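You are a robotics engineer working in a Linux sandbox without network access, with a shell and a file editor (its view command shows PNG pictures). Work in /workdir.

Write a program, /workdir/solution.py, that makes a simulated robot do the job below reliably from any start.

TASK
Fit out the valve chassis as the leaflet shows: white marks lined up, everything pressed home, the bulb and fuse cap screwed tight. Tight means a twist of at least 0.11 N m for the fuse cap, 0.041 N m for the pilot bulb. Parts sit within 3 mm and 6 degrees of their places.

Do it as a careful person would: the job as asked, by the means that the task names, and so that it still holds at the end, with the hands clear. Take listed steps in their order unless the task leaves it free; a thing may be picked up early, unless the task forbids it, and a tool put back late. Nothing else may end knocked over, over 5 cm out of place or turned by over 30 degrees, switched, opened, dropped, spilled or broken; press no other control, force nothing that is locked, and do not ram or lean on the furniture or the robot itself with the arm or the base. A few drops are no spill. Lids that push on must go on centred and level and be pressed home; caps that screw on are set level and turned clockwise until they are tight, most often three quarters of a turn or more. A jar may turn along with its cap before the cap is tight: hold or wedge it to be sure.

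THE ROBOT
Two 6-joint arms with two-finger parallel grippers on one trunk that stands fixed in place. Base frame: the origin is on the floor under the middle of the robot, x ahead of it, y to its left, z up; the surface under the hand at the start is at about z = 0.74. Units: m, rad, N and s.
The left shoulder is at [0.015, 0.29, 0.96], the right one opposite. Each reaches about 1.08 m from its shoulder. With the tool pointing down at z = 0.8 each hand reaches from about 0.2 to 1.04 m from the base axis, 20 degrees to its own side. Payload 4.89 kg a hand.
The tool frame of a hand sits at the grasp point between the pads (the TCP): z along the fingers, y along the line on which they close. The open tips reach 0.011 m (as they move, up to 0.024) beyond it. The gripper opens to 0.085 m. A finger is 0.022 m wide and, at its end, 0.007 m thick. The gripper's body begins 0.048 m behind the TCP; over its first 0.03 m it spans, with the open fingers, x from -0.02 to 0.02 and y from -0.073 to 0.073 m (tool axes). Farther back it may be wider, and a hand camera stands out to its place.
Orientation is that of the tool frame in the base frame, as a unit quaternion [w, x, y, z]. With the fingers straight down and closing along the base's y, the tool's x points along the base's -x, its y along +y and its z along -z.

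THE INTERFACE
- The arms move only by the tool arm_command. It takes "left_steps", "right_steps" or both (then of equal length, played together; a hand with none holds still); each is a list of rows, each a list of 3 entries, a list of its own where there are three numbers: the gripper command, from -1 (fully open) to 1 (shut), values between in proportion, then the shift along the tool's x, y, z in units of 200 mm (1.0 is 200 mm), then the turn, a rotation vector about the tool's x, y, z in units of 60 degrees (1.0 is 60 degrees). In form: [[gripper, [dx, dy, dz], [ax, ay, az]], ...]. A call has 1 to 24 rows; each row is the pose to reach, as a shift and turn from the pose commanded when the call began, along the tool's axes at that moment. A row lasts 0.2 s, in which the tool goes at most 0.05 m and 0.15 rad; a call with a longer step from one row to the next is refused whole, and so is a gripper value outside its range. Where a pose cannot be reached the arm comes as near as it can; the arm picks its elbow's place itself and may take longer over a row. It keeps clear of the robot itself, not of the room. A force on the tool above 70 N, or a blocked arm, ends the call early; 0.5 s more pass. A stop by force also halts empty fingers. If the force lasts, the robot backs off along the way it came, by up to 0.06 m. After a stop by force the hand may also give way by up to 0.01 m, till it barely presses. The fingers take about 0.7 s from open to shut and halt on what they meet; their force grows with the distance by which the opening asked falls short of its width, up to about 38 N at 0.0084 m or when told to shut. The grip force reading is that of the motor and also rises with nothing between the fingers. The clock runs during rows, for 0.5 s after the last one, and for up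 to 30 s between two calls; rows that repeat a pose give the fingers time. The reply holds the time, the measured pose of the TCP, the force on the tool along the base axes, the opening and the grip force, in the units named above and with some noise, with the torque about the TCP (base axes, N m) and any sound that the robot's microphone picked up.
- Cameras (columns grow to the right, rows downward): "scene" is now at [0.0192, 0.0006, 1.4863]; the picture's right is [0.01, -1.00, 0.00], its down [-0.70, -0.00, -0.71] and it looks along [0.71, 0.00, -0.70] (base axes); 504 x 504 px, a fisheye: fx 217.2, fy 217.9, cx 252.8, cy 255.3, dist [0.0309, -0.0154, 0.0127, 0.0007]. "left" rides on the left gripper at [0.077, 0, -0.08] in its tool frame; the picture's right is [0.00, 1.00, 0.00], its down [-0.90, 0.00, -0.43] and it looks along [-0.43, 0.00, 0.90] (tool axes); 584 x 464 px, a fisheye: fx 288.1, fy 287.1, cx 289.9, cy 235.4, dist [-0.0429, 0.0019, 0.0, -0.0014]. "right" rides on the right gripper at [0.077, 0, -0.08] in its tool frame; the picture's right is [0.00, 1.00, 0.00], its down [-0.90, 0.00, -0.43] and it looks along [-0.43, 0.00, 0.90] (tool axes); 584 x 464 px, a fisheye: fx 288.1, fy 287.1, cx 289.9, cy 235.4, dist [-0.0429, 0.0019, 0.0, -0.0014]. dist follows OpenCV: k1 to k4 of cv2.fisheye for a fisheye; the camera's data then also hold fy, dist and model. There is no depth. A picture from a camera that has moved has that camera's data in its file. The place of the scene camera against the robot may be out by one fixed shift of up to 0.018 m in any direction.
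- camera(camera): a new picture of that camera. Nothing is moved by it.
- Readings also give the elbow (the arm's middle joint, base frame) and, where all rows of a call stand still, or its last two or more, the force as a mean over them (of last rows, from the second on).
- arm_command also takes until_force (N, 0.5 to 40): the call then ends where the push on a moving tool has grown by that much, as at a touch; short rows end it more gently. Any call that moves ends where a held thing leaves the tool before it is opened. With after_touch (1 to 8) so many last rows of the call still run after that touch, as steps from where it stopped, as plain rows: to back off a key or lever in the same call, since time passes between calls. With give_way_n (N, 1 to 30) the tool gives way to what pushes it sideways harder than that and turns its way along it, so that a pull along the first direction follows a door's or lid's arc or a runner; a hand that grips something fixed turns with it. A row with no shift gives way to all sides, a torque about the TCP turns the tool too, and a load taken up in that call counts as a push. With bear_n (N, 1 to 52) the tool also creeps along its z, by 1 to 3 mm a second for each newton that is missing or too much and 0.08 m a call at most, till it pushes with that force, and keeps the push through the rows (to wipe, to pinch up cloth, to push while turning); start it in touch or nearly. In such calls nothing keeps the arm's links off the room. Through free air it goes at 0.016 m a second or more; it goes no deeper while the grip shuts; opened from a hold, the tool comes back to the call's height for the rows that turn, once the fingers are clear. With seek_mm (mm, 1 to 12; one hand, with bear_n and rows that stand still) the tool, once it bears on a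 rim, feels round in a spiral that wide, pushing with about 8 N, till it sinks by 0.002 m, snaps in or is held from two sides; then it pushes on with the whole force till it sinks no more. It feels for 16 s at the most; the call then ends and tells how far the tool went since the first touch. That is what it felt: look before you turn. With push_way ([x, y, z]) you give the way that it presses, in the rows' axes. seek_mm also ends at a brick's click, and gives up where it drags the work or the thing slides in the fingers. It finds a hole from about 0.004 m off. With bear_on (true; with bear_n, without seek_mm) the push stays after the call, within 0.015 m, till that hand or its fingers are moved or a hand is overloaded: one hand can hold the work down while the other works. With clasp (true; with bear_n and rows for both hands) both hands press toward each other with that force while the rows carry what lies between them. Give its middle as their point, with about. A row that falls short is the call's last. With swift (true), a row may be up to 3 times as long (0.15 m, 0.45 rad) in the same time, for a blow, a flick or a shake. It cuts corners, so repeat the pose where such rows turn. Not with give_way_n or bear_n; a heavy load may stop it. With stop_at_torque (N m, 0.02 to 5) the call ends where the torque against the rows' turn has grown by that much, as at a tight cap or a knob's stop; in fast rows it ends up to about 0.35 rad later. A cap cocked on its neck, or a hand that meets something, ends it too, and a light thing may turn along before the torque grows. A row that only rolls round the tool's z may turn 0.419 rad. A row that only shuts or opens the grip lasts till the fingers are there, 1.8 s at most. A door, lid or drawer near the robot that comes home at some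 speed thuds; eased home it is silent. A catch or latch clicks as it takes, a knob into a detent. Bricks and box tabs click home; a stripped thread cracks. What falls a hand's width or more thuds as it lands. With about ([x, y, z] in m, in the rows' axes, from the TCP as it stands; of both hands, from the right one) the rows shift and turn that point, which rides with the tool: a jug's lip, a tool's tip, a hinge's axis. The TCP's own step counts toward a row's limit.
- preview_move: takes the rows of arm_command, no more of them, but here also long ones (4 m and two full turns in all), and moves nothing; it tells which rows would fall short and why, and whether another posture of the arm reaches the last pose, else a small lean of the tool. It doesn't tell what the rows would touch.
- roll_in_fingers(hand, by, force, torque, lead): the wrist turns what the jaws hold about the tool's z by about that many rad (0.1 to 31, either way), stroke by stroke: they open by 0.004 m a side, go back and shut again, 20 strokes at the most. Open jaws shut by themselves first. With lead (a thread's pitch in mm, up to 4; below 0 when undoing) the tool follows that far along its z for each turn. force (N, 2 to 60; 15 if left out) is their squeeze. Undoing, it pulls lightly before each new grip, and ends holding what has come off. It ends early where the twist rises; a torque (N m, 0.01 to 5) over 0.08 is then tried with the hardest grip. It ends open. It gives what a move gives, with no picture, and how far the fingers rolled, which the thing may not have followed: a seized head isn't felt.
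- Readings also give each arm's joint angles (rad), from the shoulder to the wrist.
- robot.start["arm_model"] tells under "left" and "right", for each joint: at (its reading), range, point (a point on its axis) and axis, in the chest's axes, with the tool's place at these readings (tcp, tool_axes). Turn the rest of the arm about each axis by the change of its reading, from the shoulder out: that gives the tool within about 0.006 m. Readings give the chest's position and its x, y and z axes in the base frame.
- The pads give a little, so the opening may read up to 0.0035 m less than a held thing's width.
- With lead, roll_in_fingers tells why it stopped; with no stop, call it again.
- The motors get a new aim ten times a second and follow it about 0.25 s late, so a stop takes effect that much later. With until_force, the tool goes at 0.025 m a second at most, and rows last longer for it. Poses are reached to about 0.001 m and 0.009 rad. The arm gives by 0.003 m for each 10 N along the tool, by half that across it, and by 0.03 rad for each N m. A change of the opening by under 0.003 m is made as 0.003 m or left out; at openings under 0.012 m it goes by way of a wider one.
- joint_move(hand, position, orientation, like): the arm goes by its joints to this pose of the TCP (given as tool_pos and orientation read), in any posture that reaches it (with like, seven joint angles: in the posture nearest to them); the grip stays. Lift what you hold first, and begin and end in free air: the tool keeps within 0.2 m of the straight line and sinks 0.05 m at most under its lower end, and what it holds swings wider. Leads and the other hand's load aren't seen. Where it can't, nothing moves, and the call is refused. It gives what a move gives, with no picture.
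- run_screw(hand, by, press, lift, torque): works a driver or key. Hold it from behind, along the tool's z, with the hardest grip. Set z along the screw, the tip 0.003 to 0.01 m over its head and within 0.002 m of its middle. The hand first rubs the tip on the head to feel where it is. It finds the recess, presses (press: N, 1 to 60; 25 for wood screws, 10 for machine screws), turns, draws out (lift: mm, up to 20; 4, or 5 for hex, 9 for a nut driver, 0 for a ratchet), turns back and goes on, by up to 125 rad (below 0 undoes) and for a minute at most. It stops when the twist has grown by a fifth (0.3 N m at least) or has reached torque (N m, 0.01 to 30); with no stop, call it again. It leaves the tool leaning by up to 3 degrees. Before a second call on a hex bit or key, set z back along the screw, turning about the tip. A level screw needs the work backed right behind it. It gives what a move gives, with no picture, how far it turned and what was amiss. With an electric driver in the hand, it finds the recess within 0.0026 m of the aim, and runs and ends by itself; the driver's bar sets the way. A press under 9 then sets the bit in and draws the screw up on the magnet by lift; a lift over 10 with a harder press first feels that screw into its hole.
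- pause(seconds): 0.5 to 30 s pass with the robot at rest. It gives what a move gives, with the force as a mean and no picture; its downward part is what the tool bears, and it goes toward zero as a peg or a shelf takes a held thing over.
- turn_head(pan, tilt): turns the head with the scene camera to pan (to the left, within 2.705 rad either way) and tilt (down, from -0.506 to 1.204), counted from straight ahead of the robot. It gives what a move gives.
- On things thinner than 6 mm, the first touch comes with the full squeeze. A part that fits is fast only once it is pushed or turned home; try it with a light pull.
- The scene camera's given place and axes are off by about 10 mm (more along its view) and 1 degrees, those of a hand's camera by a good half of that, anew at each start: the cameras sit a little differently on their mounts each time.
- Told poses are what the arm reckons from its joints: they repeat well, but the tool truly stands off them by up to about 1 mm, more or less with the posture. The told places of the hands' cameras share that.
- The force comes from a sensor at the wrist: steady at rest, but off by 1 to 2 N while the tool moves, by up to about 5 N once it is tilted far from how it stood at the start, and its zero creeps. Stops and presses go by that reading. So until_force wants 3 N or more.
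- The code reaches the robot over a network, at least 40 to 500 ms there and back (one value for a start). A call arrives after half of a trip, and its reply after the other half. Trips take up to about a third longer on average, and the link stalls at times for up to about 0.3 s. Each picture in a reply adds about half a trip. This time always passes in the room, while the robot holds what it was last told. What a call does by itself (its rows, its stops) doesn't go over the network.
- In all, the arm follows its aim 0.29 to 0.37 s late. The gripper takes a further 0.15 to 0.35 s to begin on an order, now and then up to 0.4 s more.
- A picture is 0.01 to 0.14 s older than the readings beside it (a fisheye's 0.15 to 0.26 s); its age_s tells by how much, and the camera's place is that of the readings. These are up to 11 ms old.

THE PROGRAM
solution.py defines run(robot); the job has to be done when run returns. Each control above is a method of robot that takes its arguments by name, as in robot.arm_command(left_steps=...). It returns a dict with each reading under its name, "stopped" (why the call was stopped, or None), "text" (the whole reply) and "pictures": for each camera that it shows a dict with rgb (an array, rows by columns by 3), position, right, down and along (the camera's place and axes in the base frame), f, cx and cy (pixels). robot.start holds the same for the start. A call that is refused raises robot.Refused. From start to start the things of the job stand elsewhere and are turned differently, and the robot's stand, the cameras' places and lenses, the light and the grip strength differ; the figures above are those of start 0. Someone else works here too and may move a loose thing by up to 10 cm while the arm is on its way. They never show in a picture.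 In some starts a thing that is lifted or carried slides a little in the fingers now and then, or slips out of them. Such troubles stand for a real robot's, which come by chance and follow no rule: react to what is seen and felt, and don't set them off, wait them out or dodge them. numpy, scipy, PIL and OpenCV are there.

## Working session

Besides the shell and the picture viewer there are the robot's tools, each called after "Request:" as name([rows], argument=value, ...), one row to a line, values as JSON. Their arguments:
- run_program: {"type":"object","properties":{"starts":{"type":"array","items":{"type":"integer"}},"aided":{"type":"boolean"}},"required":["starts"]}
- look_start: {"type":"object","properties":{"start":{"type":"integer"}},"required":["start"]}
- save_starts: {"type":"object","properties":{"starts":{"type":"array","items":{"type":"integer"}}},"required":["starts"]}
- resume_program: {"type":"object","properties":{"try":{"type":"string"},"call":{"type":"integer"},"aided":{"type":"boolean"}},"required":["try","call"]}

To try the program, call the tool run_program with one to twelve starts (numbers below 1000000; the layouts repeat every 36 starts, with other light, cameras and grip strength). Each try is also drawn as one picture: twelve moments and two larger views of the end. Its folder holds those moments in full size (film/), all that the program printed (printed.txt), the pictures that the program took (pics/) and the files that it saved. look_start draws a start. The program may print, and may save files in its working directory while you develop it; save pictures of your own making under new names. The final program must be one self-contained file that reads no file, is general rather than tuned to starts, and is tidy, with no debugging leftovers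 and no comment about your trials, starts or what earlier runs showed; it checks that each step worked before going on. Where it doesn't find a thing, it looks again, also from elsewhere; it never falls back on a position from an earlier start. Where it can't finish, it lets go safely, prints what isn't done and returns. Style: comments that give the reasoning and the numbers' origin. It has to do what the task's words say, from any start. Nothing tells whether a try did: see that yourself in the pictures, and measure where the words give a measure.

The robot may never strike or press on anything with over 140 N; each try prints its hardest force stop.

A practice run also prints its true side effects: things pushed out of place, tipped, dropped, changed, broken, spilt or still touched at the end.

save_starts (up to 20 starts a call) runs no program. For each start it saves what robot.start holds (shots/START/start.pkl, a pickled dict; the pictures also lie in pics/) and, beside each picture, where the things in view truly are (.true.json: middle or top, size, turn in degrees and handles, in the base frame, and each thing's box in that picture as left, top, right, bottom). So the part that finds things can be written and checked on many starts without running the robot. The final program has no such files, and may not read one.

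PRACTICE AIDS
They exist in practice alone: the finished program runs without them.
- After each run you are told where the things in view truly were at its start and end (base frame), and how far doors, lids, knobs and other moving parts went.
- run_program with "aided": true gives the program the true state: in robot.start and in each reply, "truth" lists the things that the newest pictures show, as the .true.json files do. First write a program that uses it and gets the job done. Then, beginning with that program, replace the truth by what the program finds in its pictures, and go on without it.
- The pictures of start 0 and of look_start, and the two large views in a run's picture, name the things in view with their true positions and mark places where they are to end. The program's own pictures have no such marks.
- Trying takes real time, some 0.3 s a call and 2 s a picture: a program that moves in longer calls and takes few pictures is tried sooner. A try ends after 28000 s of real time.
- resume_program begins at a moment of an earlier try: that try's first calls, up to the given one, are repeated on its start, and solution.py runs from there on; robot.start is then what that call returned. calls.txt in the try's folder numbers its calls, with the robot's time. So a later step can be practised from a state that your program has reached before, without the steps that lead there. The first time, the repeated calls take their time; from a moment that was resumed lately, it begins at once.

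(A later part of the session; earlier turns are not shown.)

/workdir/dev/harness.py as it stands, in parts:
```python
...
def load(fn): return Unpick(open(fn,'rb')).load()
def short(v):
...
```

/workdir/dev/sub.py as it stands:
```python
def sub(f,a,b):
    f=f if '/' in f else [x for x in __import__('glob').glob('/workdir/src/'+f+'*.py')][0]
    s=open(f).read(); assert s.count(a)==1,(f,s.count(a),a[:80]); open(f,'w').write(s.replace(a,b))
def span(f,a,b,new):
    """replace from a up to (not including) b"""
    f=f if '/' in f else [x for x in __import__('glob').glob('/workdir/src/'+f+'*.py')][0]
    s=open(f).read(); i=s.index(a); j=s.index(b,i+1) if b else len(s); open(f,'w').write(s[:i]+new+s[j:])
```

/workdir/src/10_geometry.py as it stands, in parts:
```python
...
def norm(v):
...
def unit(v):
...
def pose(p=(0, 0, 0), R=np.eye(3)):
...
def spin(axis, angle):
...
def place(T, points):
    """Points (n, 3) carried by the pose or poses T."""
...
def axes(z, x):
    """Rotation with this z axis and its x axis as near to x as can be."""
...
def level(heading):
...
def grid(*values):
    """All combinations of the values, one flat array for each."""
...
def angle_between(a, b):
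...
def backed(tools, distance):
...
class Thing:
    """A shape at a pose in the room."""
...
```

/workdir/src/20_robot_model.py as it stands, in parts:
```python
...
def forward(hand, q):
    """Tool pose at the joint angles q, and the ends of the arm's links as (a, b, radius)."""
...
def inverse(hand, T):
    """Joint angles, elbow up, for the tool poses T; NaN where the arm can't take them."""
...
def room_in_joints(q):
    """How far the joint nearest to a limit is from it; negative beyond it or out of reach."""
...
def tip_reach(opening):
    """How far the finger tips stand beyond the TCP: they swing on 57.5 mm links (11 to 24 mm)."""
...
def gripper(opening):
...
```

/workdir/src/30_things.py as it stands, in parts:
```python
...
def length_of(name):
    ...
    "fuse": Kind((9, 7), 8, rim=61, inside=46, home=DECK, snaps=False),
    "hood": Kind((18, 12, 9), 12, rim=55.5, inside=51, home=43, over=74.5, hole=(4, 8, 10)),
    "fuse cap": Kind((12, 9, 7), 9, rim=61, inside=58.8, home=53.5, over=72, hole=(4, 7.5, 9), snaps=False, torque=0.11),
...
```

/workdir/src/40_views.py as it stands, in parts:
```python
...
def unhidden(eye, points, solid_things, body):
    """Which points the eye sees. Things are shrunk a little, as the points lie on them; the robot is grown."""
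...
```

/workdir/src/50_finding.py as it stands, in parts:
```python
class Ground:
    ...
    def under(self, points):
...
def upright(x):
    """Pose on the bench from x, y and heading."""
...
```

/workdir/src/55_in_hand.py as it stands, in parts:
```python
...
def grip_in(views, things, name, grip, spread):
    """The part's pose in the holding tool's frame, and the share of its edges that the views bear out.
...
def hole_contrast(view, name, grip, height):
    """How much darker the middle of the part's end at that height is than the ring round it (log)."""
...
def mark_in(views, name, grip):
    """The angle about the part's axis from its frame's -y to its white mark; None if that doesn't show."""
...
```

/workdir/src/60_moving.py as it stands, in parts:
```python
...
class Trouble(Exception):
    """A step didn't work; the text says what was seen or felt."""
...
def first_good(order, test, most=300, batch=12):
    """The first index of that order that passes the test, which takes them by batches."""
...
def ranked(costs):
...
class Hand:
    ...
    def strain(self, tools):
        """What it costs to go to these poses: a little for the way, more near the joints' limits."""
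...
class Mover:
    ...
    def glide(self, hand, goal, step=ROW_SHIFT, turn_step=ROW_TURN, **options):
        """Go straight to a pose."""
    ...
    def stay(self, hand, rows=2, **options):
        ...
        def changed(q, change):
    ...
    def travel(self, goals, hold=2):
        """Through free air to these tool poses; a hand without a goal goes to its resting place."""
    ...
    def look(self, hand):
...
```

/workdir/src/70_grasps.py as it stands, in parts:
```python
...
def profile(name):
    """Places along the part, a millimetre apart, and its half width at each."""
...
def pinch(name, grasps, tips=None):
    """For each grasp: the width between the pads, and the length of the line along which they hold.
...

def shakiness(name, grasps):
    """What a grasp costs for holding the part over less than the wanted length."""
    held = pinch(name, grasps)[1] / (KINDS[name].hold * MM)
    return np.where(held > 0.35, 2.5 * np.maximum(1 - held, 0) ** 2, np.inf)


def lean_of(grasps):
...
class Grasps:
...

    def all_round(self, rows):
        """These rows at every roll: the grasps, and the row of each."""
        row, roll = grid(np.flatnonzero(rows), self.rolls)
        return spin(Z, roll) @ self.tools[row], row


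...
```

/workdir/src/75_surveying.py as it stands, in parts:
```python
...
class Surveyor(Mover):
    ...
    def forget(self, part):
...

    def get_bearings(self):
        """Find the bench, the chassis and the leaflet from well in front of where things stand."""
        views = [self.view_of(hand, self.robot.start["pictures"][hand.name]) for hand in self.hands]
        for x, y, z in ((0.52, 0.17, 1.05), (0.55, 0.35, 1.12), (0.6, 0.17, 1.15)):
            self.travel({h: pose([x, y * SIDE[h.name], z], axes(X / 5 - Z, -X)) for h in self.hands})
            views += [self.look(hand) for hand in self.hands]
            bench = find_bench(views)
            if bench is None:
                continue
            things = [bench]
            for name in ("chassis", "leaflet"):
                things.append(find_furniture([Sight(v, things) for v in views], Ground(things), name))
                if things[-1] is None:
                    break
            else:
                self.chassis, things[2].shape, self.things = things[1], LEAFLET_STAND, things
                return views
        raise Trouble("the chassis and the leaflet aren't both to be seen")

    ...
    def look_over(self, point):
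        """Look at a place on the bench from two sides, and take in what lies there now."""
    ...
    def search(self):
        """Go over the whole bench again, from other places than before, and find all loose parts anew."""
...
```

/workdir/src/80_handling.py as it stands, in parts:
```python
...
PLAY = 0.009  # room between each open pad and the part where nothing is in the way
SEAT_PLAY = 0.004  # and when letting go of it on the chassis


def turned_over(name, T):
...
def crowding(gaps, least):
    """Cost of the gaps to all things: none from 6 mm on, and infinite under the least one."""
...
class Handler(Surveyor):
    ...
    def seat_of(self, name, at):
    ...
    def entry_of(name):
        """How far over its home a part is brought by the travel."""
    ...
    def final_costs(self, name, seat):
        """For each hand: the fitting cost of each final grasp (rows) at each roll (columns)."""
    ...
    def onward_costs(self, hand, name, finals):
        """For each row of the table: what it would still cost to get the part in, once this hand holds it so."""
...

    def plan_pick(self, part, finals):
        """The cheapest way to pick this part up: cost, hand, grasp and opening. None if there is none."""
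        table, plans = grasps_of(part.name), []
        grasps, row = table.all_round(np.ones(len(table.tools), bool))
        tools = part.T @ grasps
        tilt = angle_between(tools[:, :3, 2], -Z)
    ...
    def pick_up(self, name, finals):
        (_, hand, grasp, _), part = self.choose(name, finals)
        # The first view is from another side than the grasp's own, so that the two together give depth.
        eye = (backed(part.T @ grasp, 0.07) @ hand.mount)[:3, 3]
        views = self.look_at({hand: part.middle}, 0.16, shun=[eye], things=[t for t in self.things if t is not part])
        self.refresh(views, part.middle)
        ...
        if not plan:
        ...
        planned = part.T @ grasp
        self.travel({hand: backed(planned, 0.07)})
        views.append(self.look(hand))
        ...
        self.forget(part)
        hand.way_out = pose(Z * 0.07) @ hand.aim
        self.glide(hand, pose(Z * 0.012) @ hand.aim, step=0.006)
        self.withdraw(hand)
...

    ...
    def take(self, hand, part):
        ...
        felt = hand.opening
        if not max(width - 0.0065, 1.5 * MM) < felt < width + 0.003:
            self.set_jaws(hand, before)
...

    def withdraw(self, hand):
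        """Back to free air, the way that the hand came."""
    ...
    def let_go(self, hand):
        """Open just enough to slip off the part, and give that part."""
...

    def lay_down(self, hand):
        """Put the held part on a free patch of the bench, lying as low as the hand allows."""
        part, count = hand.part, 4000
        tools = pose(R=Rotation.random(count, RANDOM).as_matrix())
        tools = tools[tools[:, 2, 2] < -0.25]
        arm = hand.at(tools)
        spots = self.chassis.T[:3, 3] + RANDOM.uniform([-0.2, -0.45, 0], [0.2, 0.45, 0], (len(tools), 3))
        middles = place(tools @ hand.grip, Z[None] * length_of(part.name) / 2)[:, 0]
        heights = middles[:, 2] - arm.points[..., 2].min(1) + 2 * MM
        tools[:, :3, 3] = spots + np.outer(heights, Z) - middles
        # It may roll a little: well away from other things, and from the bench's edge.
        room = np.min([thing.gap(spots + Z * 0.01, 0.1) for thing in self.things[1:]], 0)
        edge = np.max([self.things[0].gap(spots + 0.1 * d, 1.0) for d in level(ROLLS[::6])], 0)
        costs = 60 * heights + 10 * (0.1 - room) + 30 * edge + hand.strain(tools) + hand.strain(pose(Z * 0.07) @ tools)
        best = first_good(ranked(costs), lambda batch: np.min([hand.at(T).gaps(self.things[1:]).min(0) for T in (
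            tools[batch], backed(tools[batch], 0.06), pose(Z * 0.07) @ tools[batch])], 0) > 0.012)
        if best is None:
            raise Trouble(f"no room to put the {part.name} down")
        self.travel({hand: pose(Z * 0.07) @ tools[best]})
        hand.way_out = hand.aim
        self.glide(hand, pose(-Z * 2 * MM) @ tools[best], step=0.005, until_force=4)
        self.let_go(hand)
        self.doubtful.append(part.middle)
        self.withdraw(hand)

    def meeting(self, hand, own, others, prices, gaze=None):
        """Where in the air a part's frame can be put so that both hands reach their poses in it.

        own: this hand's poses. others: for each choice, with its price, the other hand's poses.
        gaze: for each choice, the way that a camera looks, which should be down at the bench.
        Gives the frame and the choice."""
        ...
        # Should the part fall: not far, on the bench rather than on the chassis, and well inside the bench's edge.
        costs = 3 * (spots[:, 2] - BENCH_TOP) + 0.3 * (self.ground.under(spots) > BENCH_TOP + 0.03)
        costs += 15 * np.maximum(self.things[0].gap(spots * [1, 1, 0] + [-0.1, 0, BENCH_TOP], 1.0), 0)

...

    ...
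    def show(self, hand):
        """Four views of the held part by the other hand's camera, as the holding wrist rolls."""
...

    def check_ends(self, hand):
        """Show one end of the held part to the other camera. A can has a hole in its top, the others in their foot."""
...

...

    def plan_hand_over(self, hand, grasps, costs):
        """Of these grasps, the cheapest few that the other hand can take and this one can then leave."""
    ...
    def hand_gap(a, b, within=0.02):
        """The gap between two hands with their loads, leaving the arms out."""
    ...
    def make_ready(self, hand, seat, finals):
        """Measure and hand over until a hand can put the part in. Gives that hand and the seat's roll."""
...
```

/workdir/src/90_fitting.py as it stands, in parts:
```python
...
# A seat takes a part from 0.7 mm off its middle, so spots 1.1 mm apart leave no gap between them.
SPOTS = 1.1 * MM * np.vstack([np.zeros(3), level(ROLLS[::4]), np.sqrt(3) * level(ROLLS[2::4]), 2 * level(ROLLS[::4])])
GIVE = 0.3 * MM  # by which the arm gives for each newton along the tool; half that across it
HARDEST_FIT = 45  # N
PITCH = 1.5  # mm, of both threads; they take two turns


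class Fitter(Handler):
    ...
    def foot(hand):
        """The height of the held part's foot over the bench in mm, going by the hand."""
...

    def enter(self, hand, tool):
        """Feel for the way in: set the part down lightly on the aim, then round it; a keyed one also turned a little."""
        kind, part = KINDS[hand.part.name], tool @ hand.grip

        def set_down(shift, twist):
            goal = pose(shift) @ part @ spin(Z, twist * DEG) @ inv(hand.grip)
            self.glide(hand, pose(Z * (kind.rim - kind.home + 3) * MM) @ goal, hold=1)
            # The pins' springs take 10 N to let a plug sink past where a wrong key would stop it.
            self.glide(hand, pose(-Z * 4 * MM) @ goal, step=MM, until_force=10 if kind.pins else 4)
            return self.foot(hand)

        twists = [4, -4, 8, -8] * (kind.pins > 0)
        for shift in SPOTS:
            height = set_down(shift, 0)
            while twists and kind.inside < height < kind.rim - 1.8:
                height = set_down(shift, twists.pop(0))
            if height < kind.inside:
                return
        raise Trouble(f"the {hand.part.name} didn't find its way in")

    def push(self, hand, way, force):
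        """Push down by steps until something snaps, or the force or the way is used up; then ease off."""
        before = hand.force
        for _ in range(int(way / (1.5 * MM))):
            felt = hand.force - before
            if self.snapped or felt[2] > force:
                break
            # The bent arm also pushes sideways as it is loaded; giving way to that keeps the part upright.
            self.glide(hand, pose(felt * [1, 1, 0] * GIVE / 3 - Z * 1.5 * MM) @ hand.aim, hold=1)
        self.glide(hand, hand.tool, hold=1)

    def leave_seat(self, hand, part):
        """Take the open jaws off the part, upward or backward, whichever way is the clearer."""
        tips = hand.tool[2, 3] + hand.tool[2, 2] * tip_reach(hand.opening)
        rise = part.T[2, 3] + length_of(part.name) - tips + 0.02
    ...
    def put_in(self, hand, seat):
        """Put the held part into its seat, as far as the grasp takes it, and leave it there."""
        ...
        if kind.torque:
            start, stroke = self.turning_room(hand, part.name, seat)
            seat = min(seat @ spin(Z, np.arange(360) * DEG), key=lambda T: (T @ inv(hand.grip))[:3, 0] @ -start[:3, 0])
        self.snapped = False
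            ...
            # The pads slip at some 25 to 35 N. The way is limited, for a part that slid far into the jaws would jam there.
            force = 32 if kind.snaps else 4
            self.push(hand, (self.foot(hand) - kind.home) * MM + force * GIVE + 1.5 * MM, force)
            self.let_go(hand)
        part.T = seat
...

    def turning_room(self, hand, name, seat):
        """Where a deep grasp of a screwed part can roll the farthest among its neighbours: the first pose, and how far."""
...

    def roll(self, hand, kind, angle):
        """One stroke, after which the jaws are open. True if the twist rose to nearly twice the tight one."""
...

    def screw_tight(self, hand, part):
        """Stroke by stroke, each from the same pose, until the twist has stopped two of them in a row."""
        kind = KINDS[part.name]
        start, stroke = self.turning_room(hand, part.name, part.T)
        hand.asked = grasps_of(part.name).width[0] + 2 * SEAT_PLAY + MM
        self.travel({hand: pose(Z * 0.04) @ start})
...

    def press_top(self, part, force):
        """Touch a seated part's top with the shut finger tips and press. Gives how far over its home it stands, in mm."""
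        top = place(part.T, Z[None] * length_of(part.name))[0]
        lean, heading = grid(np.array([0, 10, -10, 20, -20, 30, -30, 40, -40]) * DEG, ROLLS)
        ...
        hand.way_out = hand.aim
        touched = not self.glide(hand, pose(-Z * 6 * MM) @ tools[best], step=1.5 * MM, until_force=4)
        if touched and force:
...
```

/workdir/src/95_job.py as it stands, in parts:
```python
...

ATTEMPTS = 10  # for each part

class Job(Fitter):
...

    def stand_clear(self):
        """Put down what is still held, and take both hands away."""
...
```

```bash
cd /workdir; cat > tmp/e2.py <<'E'
import sys; sys.path.insert(0,'dev')
from sub import *
sub('30','''rim=55.5, inside=51, home=43, over=74.5''','''rim=55.5, inside=51, home=44.7, over=74.5''')
# ---- grasps
sub('70','''def shakiness(name, grasps):''','''def askew(name, grasps):
    """How much wider the square coil is between jaws that stand askew to its faces, which are 24 mm wide."""
    return (name == "coil") * 0.024 * (np.abs(grasps[..., :2, 1]).sum(-1) - 1)


def shakiness(name, grasps):''')
sub('70','''    def all_round(self, rows):
        """These rows at every roll: the grasps, and the row of each."""
        row, roll = grid(np.flatnonzero(rows), self.rolls)
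''','''    def all_round(self, rows=True, rolls=None):
        """These rows at every roll: the grasps, and the row of each."""
        row, roll = grid(np.flatnonzero(np.broadcast_to(rows, len(self.tools))), self.rolls if rolls is None else rolls)
''')
span('80','''    def plan_pick(self''','''        # The first view is from another side''','''    def plan_pick(self, part, finals=None):
        """The cheapest way to pick this part up: cost, hand, grasp and opening. None if there is none.

        Without the costs of the final grasps it is only to be shifted. Then any hold will do, also one askew."""
        table, plans = grasps_of(part.name), []
        grasps, row = table.all_round(rolls=None if finals else np.arange(0, 360, 7.5) * DEG)
        tools, widths = part.T @ grasps, table.width[row] + askew(part.name, grasps)
        tilt = angle_between(tools[:, :3, 2], -Z)
        # The tips have to stay over what the part lies on, also as they swing down in closing.
        tips = CORNERS[1::2] * np.stack([PAD_HALF_WIDTH + 0 * widths, widths / 2, tip_reach(widths)], 1)[:, None]
        tips = place(tools, tips)
        keep = (tilt < 62 * DEG) & np.all(tips[..., 2] > self.ground.under(tips) + 0.8 * MM, 1)
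        grasps, row, tools, widths, tilt = (a[keep] for a in (grasps, row, tools, widths.round(3), tilt))
        others = [t for t in self.things if t is not part]
        for hand in self.hands:
            onward = self.onward_costs(hand, part.name, finals)[row] if finals else 100 * askew(part.name, grasps)
            costs = table.cost[row] + onward + hand.strain(tools) + 0.5 * (tilt / (45 * DEG)) ** 2
            costs[room_in_joints(inverse(hand.name, backed(tools, LIFT))) <= 0] = np.inf
            costs[room_in_joints(inverse(hand.name, pose(Z * LIFT) @ tools)) <= 0] = np.inf
            # Noise spreads the tests over unlike grasps, so that one blocked kind doesn't use them all up.
            order = ranked(costs + RANDOM.exponential(0.1, len(costs)))
            for start in range(0, min(len(order), 2400), 60):
                batch = order[start:start + 60]
                if plans and costs[batch].min() > min(plans, key=lambda p: p[0])[0] - 0.05:
                    break
                for width in np.unique(widths[batch]):
                    alike = batch[widths[batch] == width]
                    shut = Arm(hand.name, tools[alike], width).gaps(others, 0.006)
                    alike, shut = alike[shut.min(0) > 0.8 * MM], shut[:, shut.min(0) > 0.8 * MM]
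                    for play, price in ((PLAY, 0), (0.005, 0.2), (0.0025, 0.7)) if len(alike) else ():
                        way = np.concatenate([backed(tools[alike], d) for d in (0, 0.015, 0.04)])
                        gaps = Arm(hand.name, way, width + 2 * play).gaps(others, 0.006).reshape(len(shut), 3, -1)
                        total = costs[alike] + price + crowding(np.minimum(gaps.min(1), shut), 0.8 * MM)
                        if np.isfinite(total.min()):
                            plans.append((total.min(), hand, grasps[alike[total.argmin()]], width + 2 * play))
        return min(plans, key=lambda p: p[0], default=None)

    def neighbours(self, part, within):
        """The other loose parts within that gap of it, the nearest first."""
        gaps = {t: t.gap(place(part.T, part.shape.hull), within).min() for t in self.loose if t is not part}
        return sorted((t for t in gaps if gaps[t] < within), key=gaps.get)

    def propped_by(self, part):
        """The leaning parts that touch it: they would fall or roll away once it is gone."""
        return [t for t in self.neighbours(part, 3 * MM) if 0.2 < abs(t.T[2, 2]) < 0.99]

    def choose(self, name, finals):
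        """The part of this kind to take next, or None: one that is on the chassis, else the easiest that props none."""
        plans = {part: self.plan_pick(part, finals) for part in self.loose if part.name == name}
        return min(filter(plans.get, plans), default=None, key=lambda part: (
            self.ground.under(part.middle) < BENCH_TOP + 0.03, len(self.propped_by(part)), plans[part][0]))

    def pick_up(self, part, finals=None):
        name, plan = part.name, self.plan_pick(part, finals)
        if not plan:
            raise Trouble(f"no hand can take the {name}")
        _, hand, grasp, _ = plan
''')
sub('80','''eye = (backed(part.T @ grasp, 0.07) @ hand.mount)''','''eye = (backed(part.T @ grasp, LIFT) @ hand.mount)''')
sub('80','''self.travel({hand: backed(planned, 0.07)})''','''self.travel({hand: backed(planned, LIFT)})''')
sub('80','''        hand.way_out = pose(Z * 0.07) @ hand.aim
        self.glide(hand, pose(Z * 0.012)''','''        # What is taken out of its seat again has to clear the part that it went over.
        hand.way_out = pose(Z * max(LIFT, BENCH_TOP + (KINDS[name].over + 20) * MM - part.T[2, 3]) * (
            self.ground.under(part.middle) > BENCH_TOP + 0.03)) @ hand.aim
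        self.glide(hand, pose(Z * 0.012)''')
sub('80','''SEAT_PLAY = 0.004  # and when letting go of it on the chassis
''','''SEAT_PLAY = 0.004  # and when letting go of it on the chassis
LIFT = 0.07  # a pick begins this far back from the part and ends this far over it
''')
sub('80','''< felt < width + 0.003:''','''< felt < width + 0.003 + askew(part.name, inv(grip)):''')
E
python3 tmp/e2.py; grep -n "What is taken out" -A3 src/80_handling.py
```

```text
157:        # What is taken out of its seat again has to clear the part that it went over.
158-        hand.way_out = pose(Z * max(LIFT, BENCH_TOP + (KINDS[name].over + 20) * MM - part.T[2, 3]) * (
159-            self.ground.under(part.middle) > BENCH_TOP + 0.03)) @ hand.aim
160-        self.glide(hand, pose(Z * 0.012) @ hand.aim, step=0.006)
```

```bash
cd /workdir; cat > tmp/e3.py <<'E'
import sys; sys.path.insert(0,'dev')
from sub import *
span('80','''        hand.way_out = pose(Z * max(LIFT''','''        self.glide(hand, pose(Z * 0.012)''','''        hand.way_out = pose(Z * max(LIFT, self.entry_of(name) * self.on_chassis(part.middle))) @ hand.aim
''')
sub('80','''self.ground.under(part.middle) < BENCH_TOP + 0.03, len''','''not self.on_chassis(part.middle), len''')
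sub('80','''0.3 * (self.ground.under(spots) > BENCH_TOP + 0.03)''','''0.3 * self.on_chassis(spots)''')
sub('75','''    def get_bearings(self):''','''    def on_chassis(self, points):
        return self.ground.under(points) > BENCH_TOP + (DECK - 5) * MM

    def get_bearings(self):''')
span('80','''    def lay_down(self''','''    def meeting(self''','''    def lay_down(self, hand):
        """Put the held part on a free patch of the bench: on its side, on a flat end or, if need be, at a slant."""
        part, name, count = hand.part, hand.part.name, 6000
        pitch = RANDOM.choice([90, 90, 90, 0, 180, 20, 45, 70, 110, 135, 160], count) * DEG
        tools = (spin(Z, RANDOM.choice(ROLLS, count)) @ spin(Y, pitch) @ spin(Z, RANDOM.choice(grasps_of(name).rolls, count))
                 @ pose(-Z * length_of(name) / 2) @ inv(hand.grip))
        tools, pitch = tools[tools[:, 2, 2] < -0.25], pitch[tools[:, 2, 2] < -0.25]
        spots = self.chassis.T[:3, 3] + RANDOM.uniform([-0.25, -0.5, 0], [0.15, 0.5, 0], (len(tools), 3))
        heights = -hand.at(tools).points[..., 2].min(1)
        tools[:, :3, 3] += spots + np.outer(heights, Z)
        stands = bool(KINDS[name].hole) & (np.abs(np.cos(pitch)) > 0.99)
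        fall = heights - np.where(stands, length_of(name) / 2, profile(name)[1].max())
        # It may roll a little: well away from other things, and from the bench's edge.
        room = np.min([thing.gap(spots + Z * 0.01, 0.1) for thing in self.things[1:]], 0)
        edge = np.max([self.things[0].gap(spots + 0.1 * d, 1.0) for d in level(ROLLS[::6])], 0)
        costs = (100 * fall + 10 * (0.1 - room) + 30 * edge + (1 + tools[:, 2, 2])
                 + hand.strain(tools) + hand.strain(pose(Z * LIFT) @ tools))
        best = first_good(ranked(costs), lambda batch: np.min([hand.at(T).gaps(self.things[1:]).min(0) for T in (
            tools[batch], backed(tools[batch], LIFT), pose(Z * LIFT) @ tools[batch])], 0) > 0.015)
        if best is None:
            raise Trouble(f"no room to put the {name} down")
        self.travel({hand: pose(Z * LIFT) @ tools[best]})
        hand.way_out = hand.aim
        self.glide(hand, pose(-Z * 4 * MM) @ tools[best], step=0.003, until_force=4)
        self.doubtful.append(self.let_go(hand).middle)
        # The pads stop it if it starts to roll, so they stay a moment.
        self.stay(hand, 8)
        self.withdraw(hand)

''')
span('80','''    def check_ends(self''','''    def plan_hand_over(self''','''    def view_from(self, hand, spots, aways, prices):
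        """The other camera's view of one of these spots of the held part, each from its direction; and which it is."""
        other, held = self.other(hand), inv(hand.grip)[None]
        row, roll = grid(np.arange(len(spots)), ROLLS[::3])
        tools = (pose(spots + 0.12 * aways, axes(-aways, Z))[row] @ spin(Z, roll) @ spin(X, -12 * DEG) @ inv(other.mount))
        free = self.hand_gap(hand.at(held), other.at(tools)) > 0.015
        frame, choice = self.meeting(hand, held, tools[free, None], prices[row[free]], -aways[row[free]])
        self.travel({hand: frame @ held[0], other: frame @ tools[free][choice]})
        return self.look(other), row[free][choice]

    def check_ends(self, hand):
        """Look at one end of the held part. A can has a hole in its top, the others in their foot."""
        name = hand.part.name
        top, slant, heading = grid([0, 1], np.array([20, 40]) * DEG, ROLLS[::3])
        ends = np.outer(top * length_of(name), Z)
        aways = level(heading) * np.sin(slant)[:, None] + np.outer(np.cos(slant) * (2 * top - 1), Z)
        fingers, rim = [Thing("hand", gripper(hand.opening), inv(hand.grip))], level(ROLLS) * KINDS[name].hole[2] * MM
        hidden = np.array([1 - unhidden(end + 0.12 * d, end + rim, [], fingers).mean() for end, d in zip(ends, aways)])
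        view, row = self.view_from(hand, ends, aways, np.where(hidden < hidden.min() + 0.2, 5 * hidden, np.inf))
        if (hole_contrast(view, name, hand.grip, ends[row, 2]) > 0.35) != (top[row] == (name == "can")):
            hand.grip = turned_over(name, hand.grip)
        hand.part.marked = True

    def read_mark(self, hand, views):
        """Turn the held plug's frame to its white mark, if that shows."""
        angle = mark_in(views, hand.part.name, hand.grip)
        if angle is not None:
            hand.grip, hand.part.marked = hand.grip @ spin(Z, angle), True

    def face_mark(self, hand, views):
        """Near the base's limb a pixel is several degrees. If no view was within 35 degrees of the mark, take one."""
        if min(angle_between(-Y, (inv(v.holder @ hand.grip) @ v.camera)[:3, 3] * [1, 1, 0]) for v in views) > 35 * DEG:
            heading, rise = grid(np.array([-105, -90, -75]) * DEG, [-0.4, -0.1, 0.2])
            spots, aways = np.outer(0.022 + 0 * rise, Z), unit(level(heading) + np.outer(rise, Z))
            self.read_mark(hand, [self.view_from(hand, spots, aways, angle_between(aways, -Y))[0]])

    def measure(self, hand):
        """Find how the part sits in the hand, and which way it points if that shows."""
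        name = hand.part.name
        for spread in (1, 2.5):
            views = self.show(hand)
            grip, support = grip_in(views, self.things, name, hand.grip, spread)
            if support > 0.4:
                hand.grip = grip
                break
        else:
            raise Trouble(f"the {name} can't be made out in the {hand.name} hand")
        if KINDS[name].pins:
            self.read_mark(hand, views)
            if hand.part.marked and name != "coil" and lean_of(inv(hand.grip)) < 45 * DEG:
                self.face_mark(hand, views)
        elif KINDS[name].hole and not hand.part.marked:
            self.check_ends(hand)

''')
# ---- fitting
sub('90','''np.sqrt(3) * level(ROLLS[2::4]), 2 * level(ROLLS[::4])])''','''np.sqrt(3) * level(ROLLS[2::4])])''')
sub('90','''GIVE = 0.3 * MM  # by which the arm gives for each newton along the tool; half that across it
''','''GIVE = 0.15 * MM  # by which the arm gives for each newton across the tool
''')
span('90','''    def enter(self''','''    def leave_seat(self''','''    def enter(self, hand, tool):
        """Feel for the way in: set the part down lightly on the aim, then on spots round it."""
        name, kind = hand.part.name, KINDS[hand.part.name]

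        def set_down(shift):
            self.glide(hand, pose(shift + Z * (kind.rim - kind.home + 3) * MM) @ tool, hold=1)
            # The pins' springs take 10 N to let a plug sink past where a wrong key would stop it.
            self.glide(hand, pose(shift - Z * 4 * MM) @ tool, step=MM, until_force=10 if kind.pins else 4)
            if kind.pins and kind.inside < self.foot(hand) < kind.rim - 2:
                self.push(hand, (self.foot(hand) - kind.home) * MM, 18)
            return self.foot(hand)

        # A thread takes a part in by only 4.5 mm, which a slide in the jaws could mimic. So its rim is felt first.
        height = set_down(2.5 * MM * tool[:3, 1]) if kind.torque else kind.rim
        for shift in SPOTS:
            if abs(height - kind.rim) > 2:
                raise Trouble(f"the {name} stopped {height - kind.rim:+.1f} mm from its seat's rim")
            height = set_down(shift)
            if height < kind.inside or self.snapped:
                return
        raise Trouble(f"the {name} didn't find its way in")

    def push(self, hand, way, force):
        """Push down by steps until something snaps, or the force or the way is used up; then ease off."""
        before, floor = hand.force, hand.tool[2, 3] - way
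        for _ in range(40):
            felt = hand.force - before
            if self.snapped or felt[2] > force or hand.tool[2, 3] < floor:
                break
            # The bent arm also pushes sideways as it is loaded; giving way to that keeps the part upright.
            self.glide(hand, pose(felt * [1, 1, 0] * GIVE * 2 / 3 - Z * 1.5 * MM) @ hand.aim, hold=1)
        self.glide(hand, hand.tool, hold=1)

''')
sub('90','''            force = 32 if kind.snaps else 4
            self.push(hand, (self.foot(hand) - kind.home) * MM + force * GIVE + 1.5 * MM, force)
''','''            self.push(hand, (self.foot(hand) - kind.home + 1.5) * MM, 32 if kind.snaps else 4)
''')
sub('90','''            start, stroke = self.turning_room(hand, part.name, seat)
''','''            stroke, start = self.turning_room(hand, part.name, seat)
            if not stroke:
                raise Trouble(f"the {hand.name} hand has no room to turn the {part.name}")
''')
span('90','''    def turning_room(self''','''    def roll(self''','''    def around(self, seat):
        """All things but those in this seat."""
        return [t for t in self.things if t not in self.fitted or norm(t.T[:2, 3] - seat[:2, 3]) > 0.01]

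    def turning_room(self, hand, name, seat):
        """How far a deep grasp of a screwed part can roll among its neighbours (0 if hardly), and from which pose."""
        table = grasps_of(name)
        q = inverse(hand.name, seat @ spin(Z, ROLLS) @ table.tools[0])
        angles = np.arange(-2.5, 2.51, 0.1)
        tools = forward(hand.name, np.append(np.nan_to_num(q[room_in_joints(q).argmax(), :5]), 0))[0] @ spin(Z, angles)
        gaps = Arm(hand.name, tools, table.width[0] + 2 * SEAT_PLAY + MM).gaps(self.around(seat)).min(0)
        runs = ndimage.label((gaps > 2 * MM) & (room_in_joints(q).max() > 0))[0]
        longest = np.flatnonzero(runs == np.bincount(runs, runs > 0).argmax())[1:-1]
        return (min(np.ptp(angles[longest]), 2.6), tools[longest[0]]) if runs.any() and len(longest) > 4 else (0, None)

''')
sub('90','''    def screw_tight(self, hand, part):''','''    def screw_tight(self, part):''')
sub('90','''        start, stroke = self.turning_room(hand, part.name, part.T)
''','''        rooms = {hand: self.turning_room(hand, part.name, part.T) for hand in self.hands}
        # The hand that has just set it on is the nearer one, and its reckoning of that place is proven.
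        hand = min((hand for hand in rooms if rooms[hand][0]), key=lambda hand: norm(hand.tool[:3, 3] - part.middle))
        stroke, start = rooms[hand]
''')
span('90','''    def press_top(self''','''        top = place(''','''    def press_top(self, part):
        """Touch a seated part's top with the shut finger tips, and press it hard if it hasn't snapped home.

        Gives how far over its home it then stands, in mm."""
''')
sub('90','''        others = [t for t in self.things if t is not part]
        costs = np.array(''','''        others = self.around(part.T)
        costs = np.array(''')
span('90','''        touched = not self.glide(''',None,'''
        def excess():
            return (place(hand.tool, edges[best][None])[0, 2] - top[2]) / MM

        touched = not self.glide(hand, pose(-Z * 6 * MM) @ tools[best], step=1.5 * MM, until_force=4)
        if touched and KINDS[part.name].snaps and (not self.snapped or excess() > HOME_PLAY):
            self.snapped = False
            self.push(hand, (excess() + 3) * MM, HARDEST_FIT + 5)
        found = excess() if touched else -np.inf
        self.withdraw(hand)
        return found
''')
sub('90','''HARDEST_FIT = 45  # N
''','''HARDEST_FIT = 45  # N
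HOME_PLAY = 2.5  # mm: a touch is good to 1.5 mm; what hasn't gone in stands 3 mm or more too high
''')
span('95','''ATTEMPTS = 10''','''    def stand_clear(self''','''ATTEMPTS = 12  # for each part


class Job(Fitter):
    def recover(self):
        """After a trouble: hands back into free air, and a fresh look where things may have changed."""
        for hand in self.hands:
            if hand.way_out is not None:
                self.withdraw(hand)
        while self.doubtful:
            self.look_over(self.doubtful.pop())

    def fetch(self, name, finals):
        """Pick up a part of this kind. First shift what leans on it or is in the way, or the part itself if need be."""
        part = self.choose(name, finals)
        awkward = [t for t in self.loose if t.name == name]
        obstacles = self.propped_by(part) if part else awkward + [n for t in awkward for n in self.neighbours(t, 0.04)]
        obstacle = next((t for t in obstacles if self.plan_pick(t)), None)
        if obstacle:
            self.lay_down(self.pick_up(obstacle))
            raise Trouble(f"a {obstacle.name} had to be shifted first")
        if part is None:
            self.search()
            raise Trouble(f"no {name} was known to lie where a hand can take it")
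        return self.pick_up(part, finals)

    def drive_home(self, part):
        """Screw or press a part that stands in its seat, and feel whether it is home. If not, it counts as loose."""
        if KINDS[part.name].torque:
            self.screw_tight(part)
        excess = self.press_top(part)
        if abs(excess) < HOME_PLAY:
            return
        self.fitted.remove(part)
        self.loose.append(part)
        self.wanted[part.name] += 1
        if excess < 0:
            self.forget(part)
            self.doubtful.append(part.middle)
            raise Trouble(f"the {part.name} isn't in its seat")
        part.T = pose(Z * excess * MM) @ part.T
        raise Trouble(f"the {part.name} stands {excess:.0f} mm too high")

    def fit(self, name, at):
        """One step of the leaflet. Each attempt goes on from the state in which the last one left things."""
        count, failures = len(self.fitted), 0
        for _ in range(ATTEMPTS):
            try:
                self.recover()
                if len(self.fitted) == count:
                    seat = self.seat_of(name, at)
                    finals = self.final_costs(name, seat)
                    hand = next((hand for hand in self.hands if hand.part), None)
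                    # What has failed four times in the hand is put down and taken afresh.
                    failures = failures + 1 if hand else 0
                    if hand and (failures >= 4 or hand.part.name != name):
                        self.lay_down(hand)
                        continue
                    hand, roll = self.make_ready(hand or self.fetch(name, finals), seat, finals)
                    self.put_in(hand, seat @ spin(Z, roll))
                return self.drive_home(self.fitted[-1])
            except Trouble as trouble:
                print(f"{name}: {trouble}")
        raise Trouble(f"the {name} isn't home after {ATTEMPTS} attempts")

''')
E
python3 tmp/e3.py; ls tmp/*.py; cat tmp/plan*.py 2>/dev/null | head -40
```

```text
tmp/c.py
tmp/e.py
tmp/e1.py
tmp/e2.py
tmp/e3.py
tmp/g.py
tmp/k.py
tmp/l1.py
tmp/l2.py
tmp/l3.py
tmp/lean.py
tmp/lf.py
tmp/rt.py
tmp/t1.py
tmp/v.py
```

```bash
cd /workdir; python3 - <<'E'
import sys; sys.path.insert(0,'dev')
from sub import *
sub('95','''            except Trouble as trouble:
                print(f"{name}''','''            except (Trouble, self.robot.Refused) as trouble:
                print(f"{name}''')
E
cat > dev/plan.py <<'E'
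"""plan.py STATE.pkl...: offline pick planning in the job's order"""
import sys,glob; sys.path.insert(0,'/workdir/dev')
from harness import *
def fake(c):
    def play(paths,hold=0,**o):
        for h,p in paths.items(): h.aim=h.tool=p[-1]
        return True
    c.play=play
for fn in sys.argv[1:]:
    c=load(fn); fake(c); o=[]; t0=time.time()
    for name,at in JOB:
        seat=c.seat_of(name,at); finals=c.final_costs(name,seat)
        for k in range(4):
            part=c.choose(name,finals)
            awkward=[t for t in c.loose if t.name==name]
            obstacles=c.propped_by(part) if part else awkward+[n for t in awkward for n in c.neighbours(t,0.04)]
            ob=next((t for t in obstacles if c.plan_pick(t)),None)
            if not ob: break
            cost,h,g,w=c.plan_pick(ob); h.part,h.grip,h.opening=ob,inv(g),pinch(ob.name,g)[0]; h.aim=h.tool=pose(Z*.07)@ob.T@g; was=short(ob); c.forget(ob)
            c.lay_down(h); c.loose.append(ob); c.things.append(ob); o.append('\n  SHIFT %s %s %.1f tool%s -> %s z%.2f\n '%(was,h.name[0],cost,short((ob.T@g)[:3,2]),short(ob),ob.T[2,2]))
        if part is None:
            o.append('NONE:%s'%[short(t) for t in awkward]); part=awkward[0] if awkward else None
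        else:
            cost,h,g,w=c.plan_pick(part,finals) or (99,c.hands[0],0,0); o.append('%s%.1f'%(h.name[0].upper(),cost))
        if part is None: part=Thing(name,SHAPES[name],seat); c.things.append(part)
        else: c.loose.remove(part)
        part.T=seat; c.fitted.append(part)
        if KINDS[name].torque: o.append('(%s)'%' '.join('%.1f'%c.turning_room(h,name,seat)[0] for h in c.hands))
    print(fn.split('/')[-1 if 'tmp' in fn else 1],' '.join(o),'%.0fs'%(time.time()-t0),flush=True)
E
export OMP_NUM_THREADS=1 OPENBLAS_NUM_THREADS=1; (python3 dev/plan.py tmp/st/000[0124].pkl > tmp/o1.txt 2>&1 &  python3 dev/plan.py tmp/st/000[5-9].pkl > tmp/o2.txt 2>&1; wait); cat tmp/o1.txt tmp/o2.txt
```

```text
0000.pkl L1.4 L2.1 L1.3 R2.4 R1.6 R1.6 L1.7 L1.1 L2.2 R1.1 R1.3 L1.6 R3.9 (1.8 1.8) R0.5 R1.7 R2.6 (1.7 1.7) R0.1 R0.2 R0.1 37s
Traceback (most recent call last):
  File "/workdir/dev/plan.py", line 20, in <module>
    c.lay_down(h); c.loose.append(ob); c.things.append(ob); o.append('\n  SHIFT %s %s %.1f tool%s -> %s z%.2f\n '%(was,h.name[0],cost,short((ob.T@g)[:3,2]),short(ob),ob.T[2,2]))
    ~~~~~~~~~~^^^
  File "/workdir/src/80_handling.py", line 226, in lay_down
    self.doubtful.append(self.let_go(hand).middle)
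    ^^^^^^^^^^^^^
AttributeError: 'Job' object has no attribute 'doubtful'
0005.pkl L1.5 L1.1 L1.1 L1.2 L1.7 R2.4 L4.0 L1.1 L1.2 R1.2 L1.1 R1.3 R2.4 (1.8 1.8) L0.5 R1.9 R0.1 (1.7 1.7) L0.1 R0.2 R0.1 44s
0006.pkl L1.4 L1.1 R1.6 L2.8 L1.6 L1.7 L2.1 L1.1 L2.6 R1.1 R1.1 R1.4 R4.8 (1.8 1.8) R0.5 R1.6 R0.1 (1.6 1.7) R0.1 L3.4 R0.1 28s
0007.pkl R1.6 L1.1 L1.1 L1.3 R1.6 L1.6 L1.7 R1.1 L1.1 R1.1 R1.1 R2.2 R2.7 (1.7 1.8) R0.5 R1.1 R0.1 (1.7 1.7) L0.1 R0.1 R0.1 25s
0008.pkl L1.4 R1.1 L1.1 L1.2 L1.6 L1.6 R1.6 L1.2 R1.4 R1.2 R1.4 R1.2 L2.3 (1.8 1.8) R0.6 R1.6 R0.9 (1.7 1.7) L0.1 L0.1 R0.1 26s
Traceback (most recent call last):
  File "/workdir/dev/plan.py", line 20, in <module>
    c.lay_down(h); c.loose.append(ob); c.things.append(ob); o.append('\n  SHIFT %s %s %.1f tool%s -> %s z%.2f\n '%(was,h.name[0],cost,short((ob.T@g)[:3,2]),short(ob),ob.T[2,2]))
    ~~~~~~~~~~^^^
  File "/workdir/src/80_handling.py", line 226, in lay_down
    self.doubtful.append(self.let_go(hand).middle)
    ^^^^^^^^^^^^^
AttributeError: 'Job' object has no attribute 'doubtful'
```

```bash
cd /workdir; sed -i 's/c=load(fn); fake(c);/c=load(fn); fake(c); c.doubtful=[];/' dev/plan.py; export OMP_NUM_THREADS=1 OPENBLAS_NUM_THREADS=1; (python3 dev/plan.py tmp/st/000[12].pkl > tmp/o1.txt 2>&1 &  python3 dev/plan.py tmp/st/000[49].pkl > tmp/o2.txt 2>&1; wait); cat tmp/o1.txt tmp/o2.txt
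```

```text
0001.pkl L1.6 L1.1 L1.2 R2.9 L1.6 L1.6 L1.8 
  SHIFT coil[987.7, 67.7, 756.3] l 1.6 tool[-0.1, 0.37, -0.92] -> coil[915.1, 377.2, 752.1] z0.00
  L1.3 
  SHIFT coil[968.9, 251.7, 756.1] l 0.5 tool[-0.13, -0.0, -0.99] -> coil[900.7, 378.9, 752.1] z0.00
  L1.3 R1.1 R2.2 R2.6 R4.1 (1.8 1.8) R0.6 R1.6 R0.2 (1.7 1.7) L0.1 R0.8 R0.2 27s
0002.pkl L2.4 L1.2 L1.2 L1.2 R1.6 R1.6 L1.7 R1.2 L1.5 R1.2 R1.2 L1.2 L2.3 (1.8 1.8) R0.5 R1.5 R0.1 (1.7 1.7) R0.1 R0.1 R0.1 20s
0004.pkl L1.7 L2.8 L1.1 L1.2 R1.6 R1.6 L1.6 L1.2 L1.2 R1.1 R1.1 R1.2 R2.2 (1.8 1.8) L0.5 R1.7 L0.1 (1.7 1.7) L0.1 R0.1 R0.1 31s
0009.pkl L1.4 L2.0 L1.5 
  SHIFT coil[821.9, 73.0, 776.1] l 0.1 tool[-0.0, -0.87, -0.5] -> coil[883.3, 351.6, 752.1] z0.00
  R5.5 R1.7 L1.7 L1.7 L1.3 L1.4 R1.2 R1.6 L1.7 R2.5 (1.8 1.8) R0.6 R1.6 R0.2 (1.7 1.7) R0.2 R0.2 R0.2 27s
```

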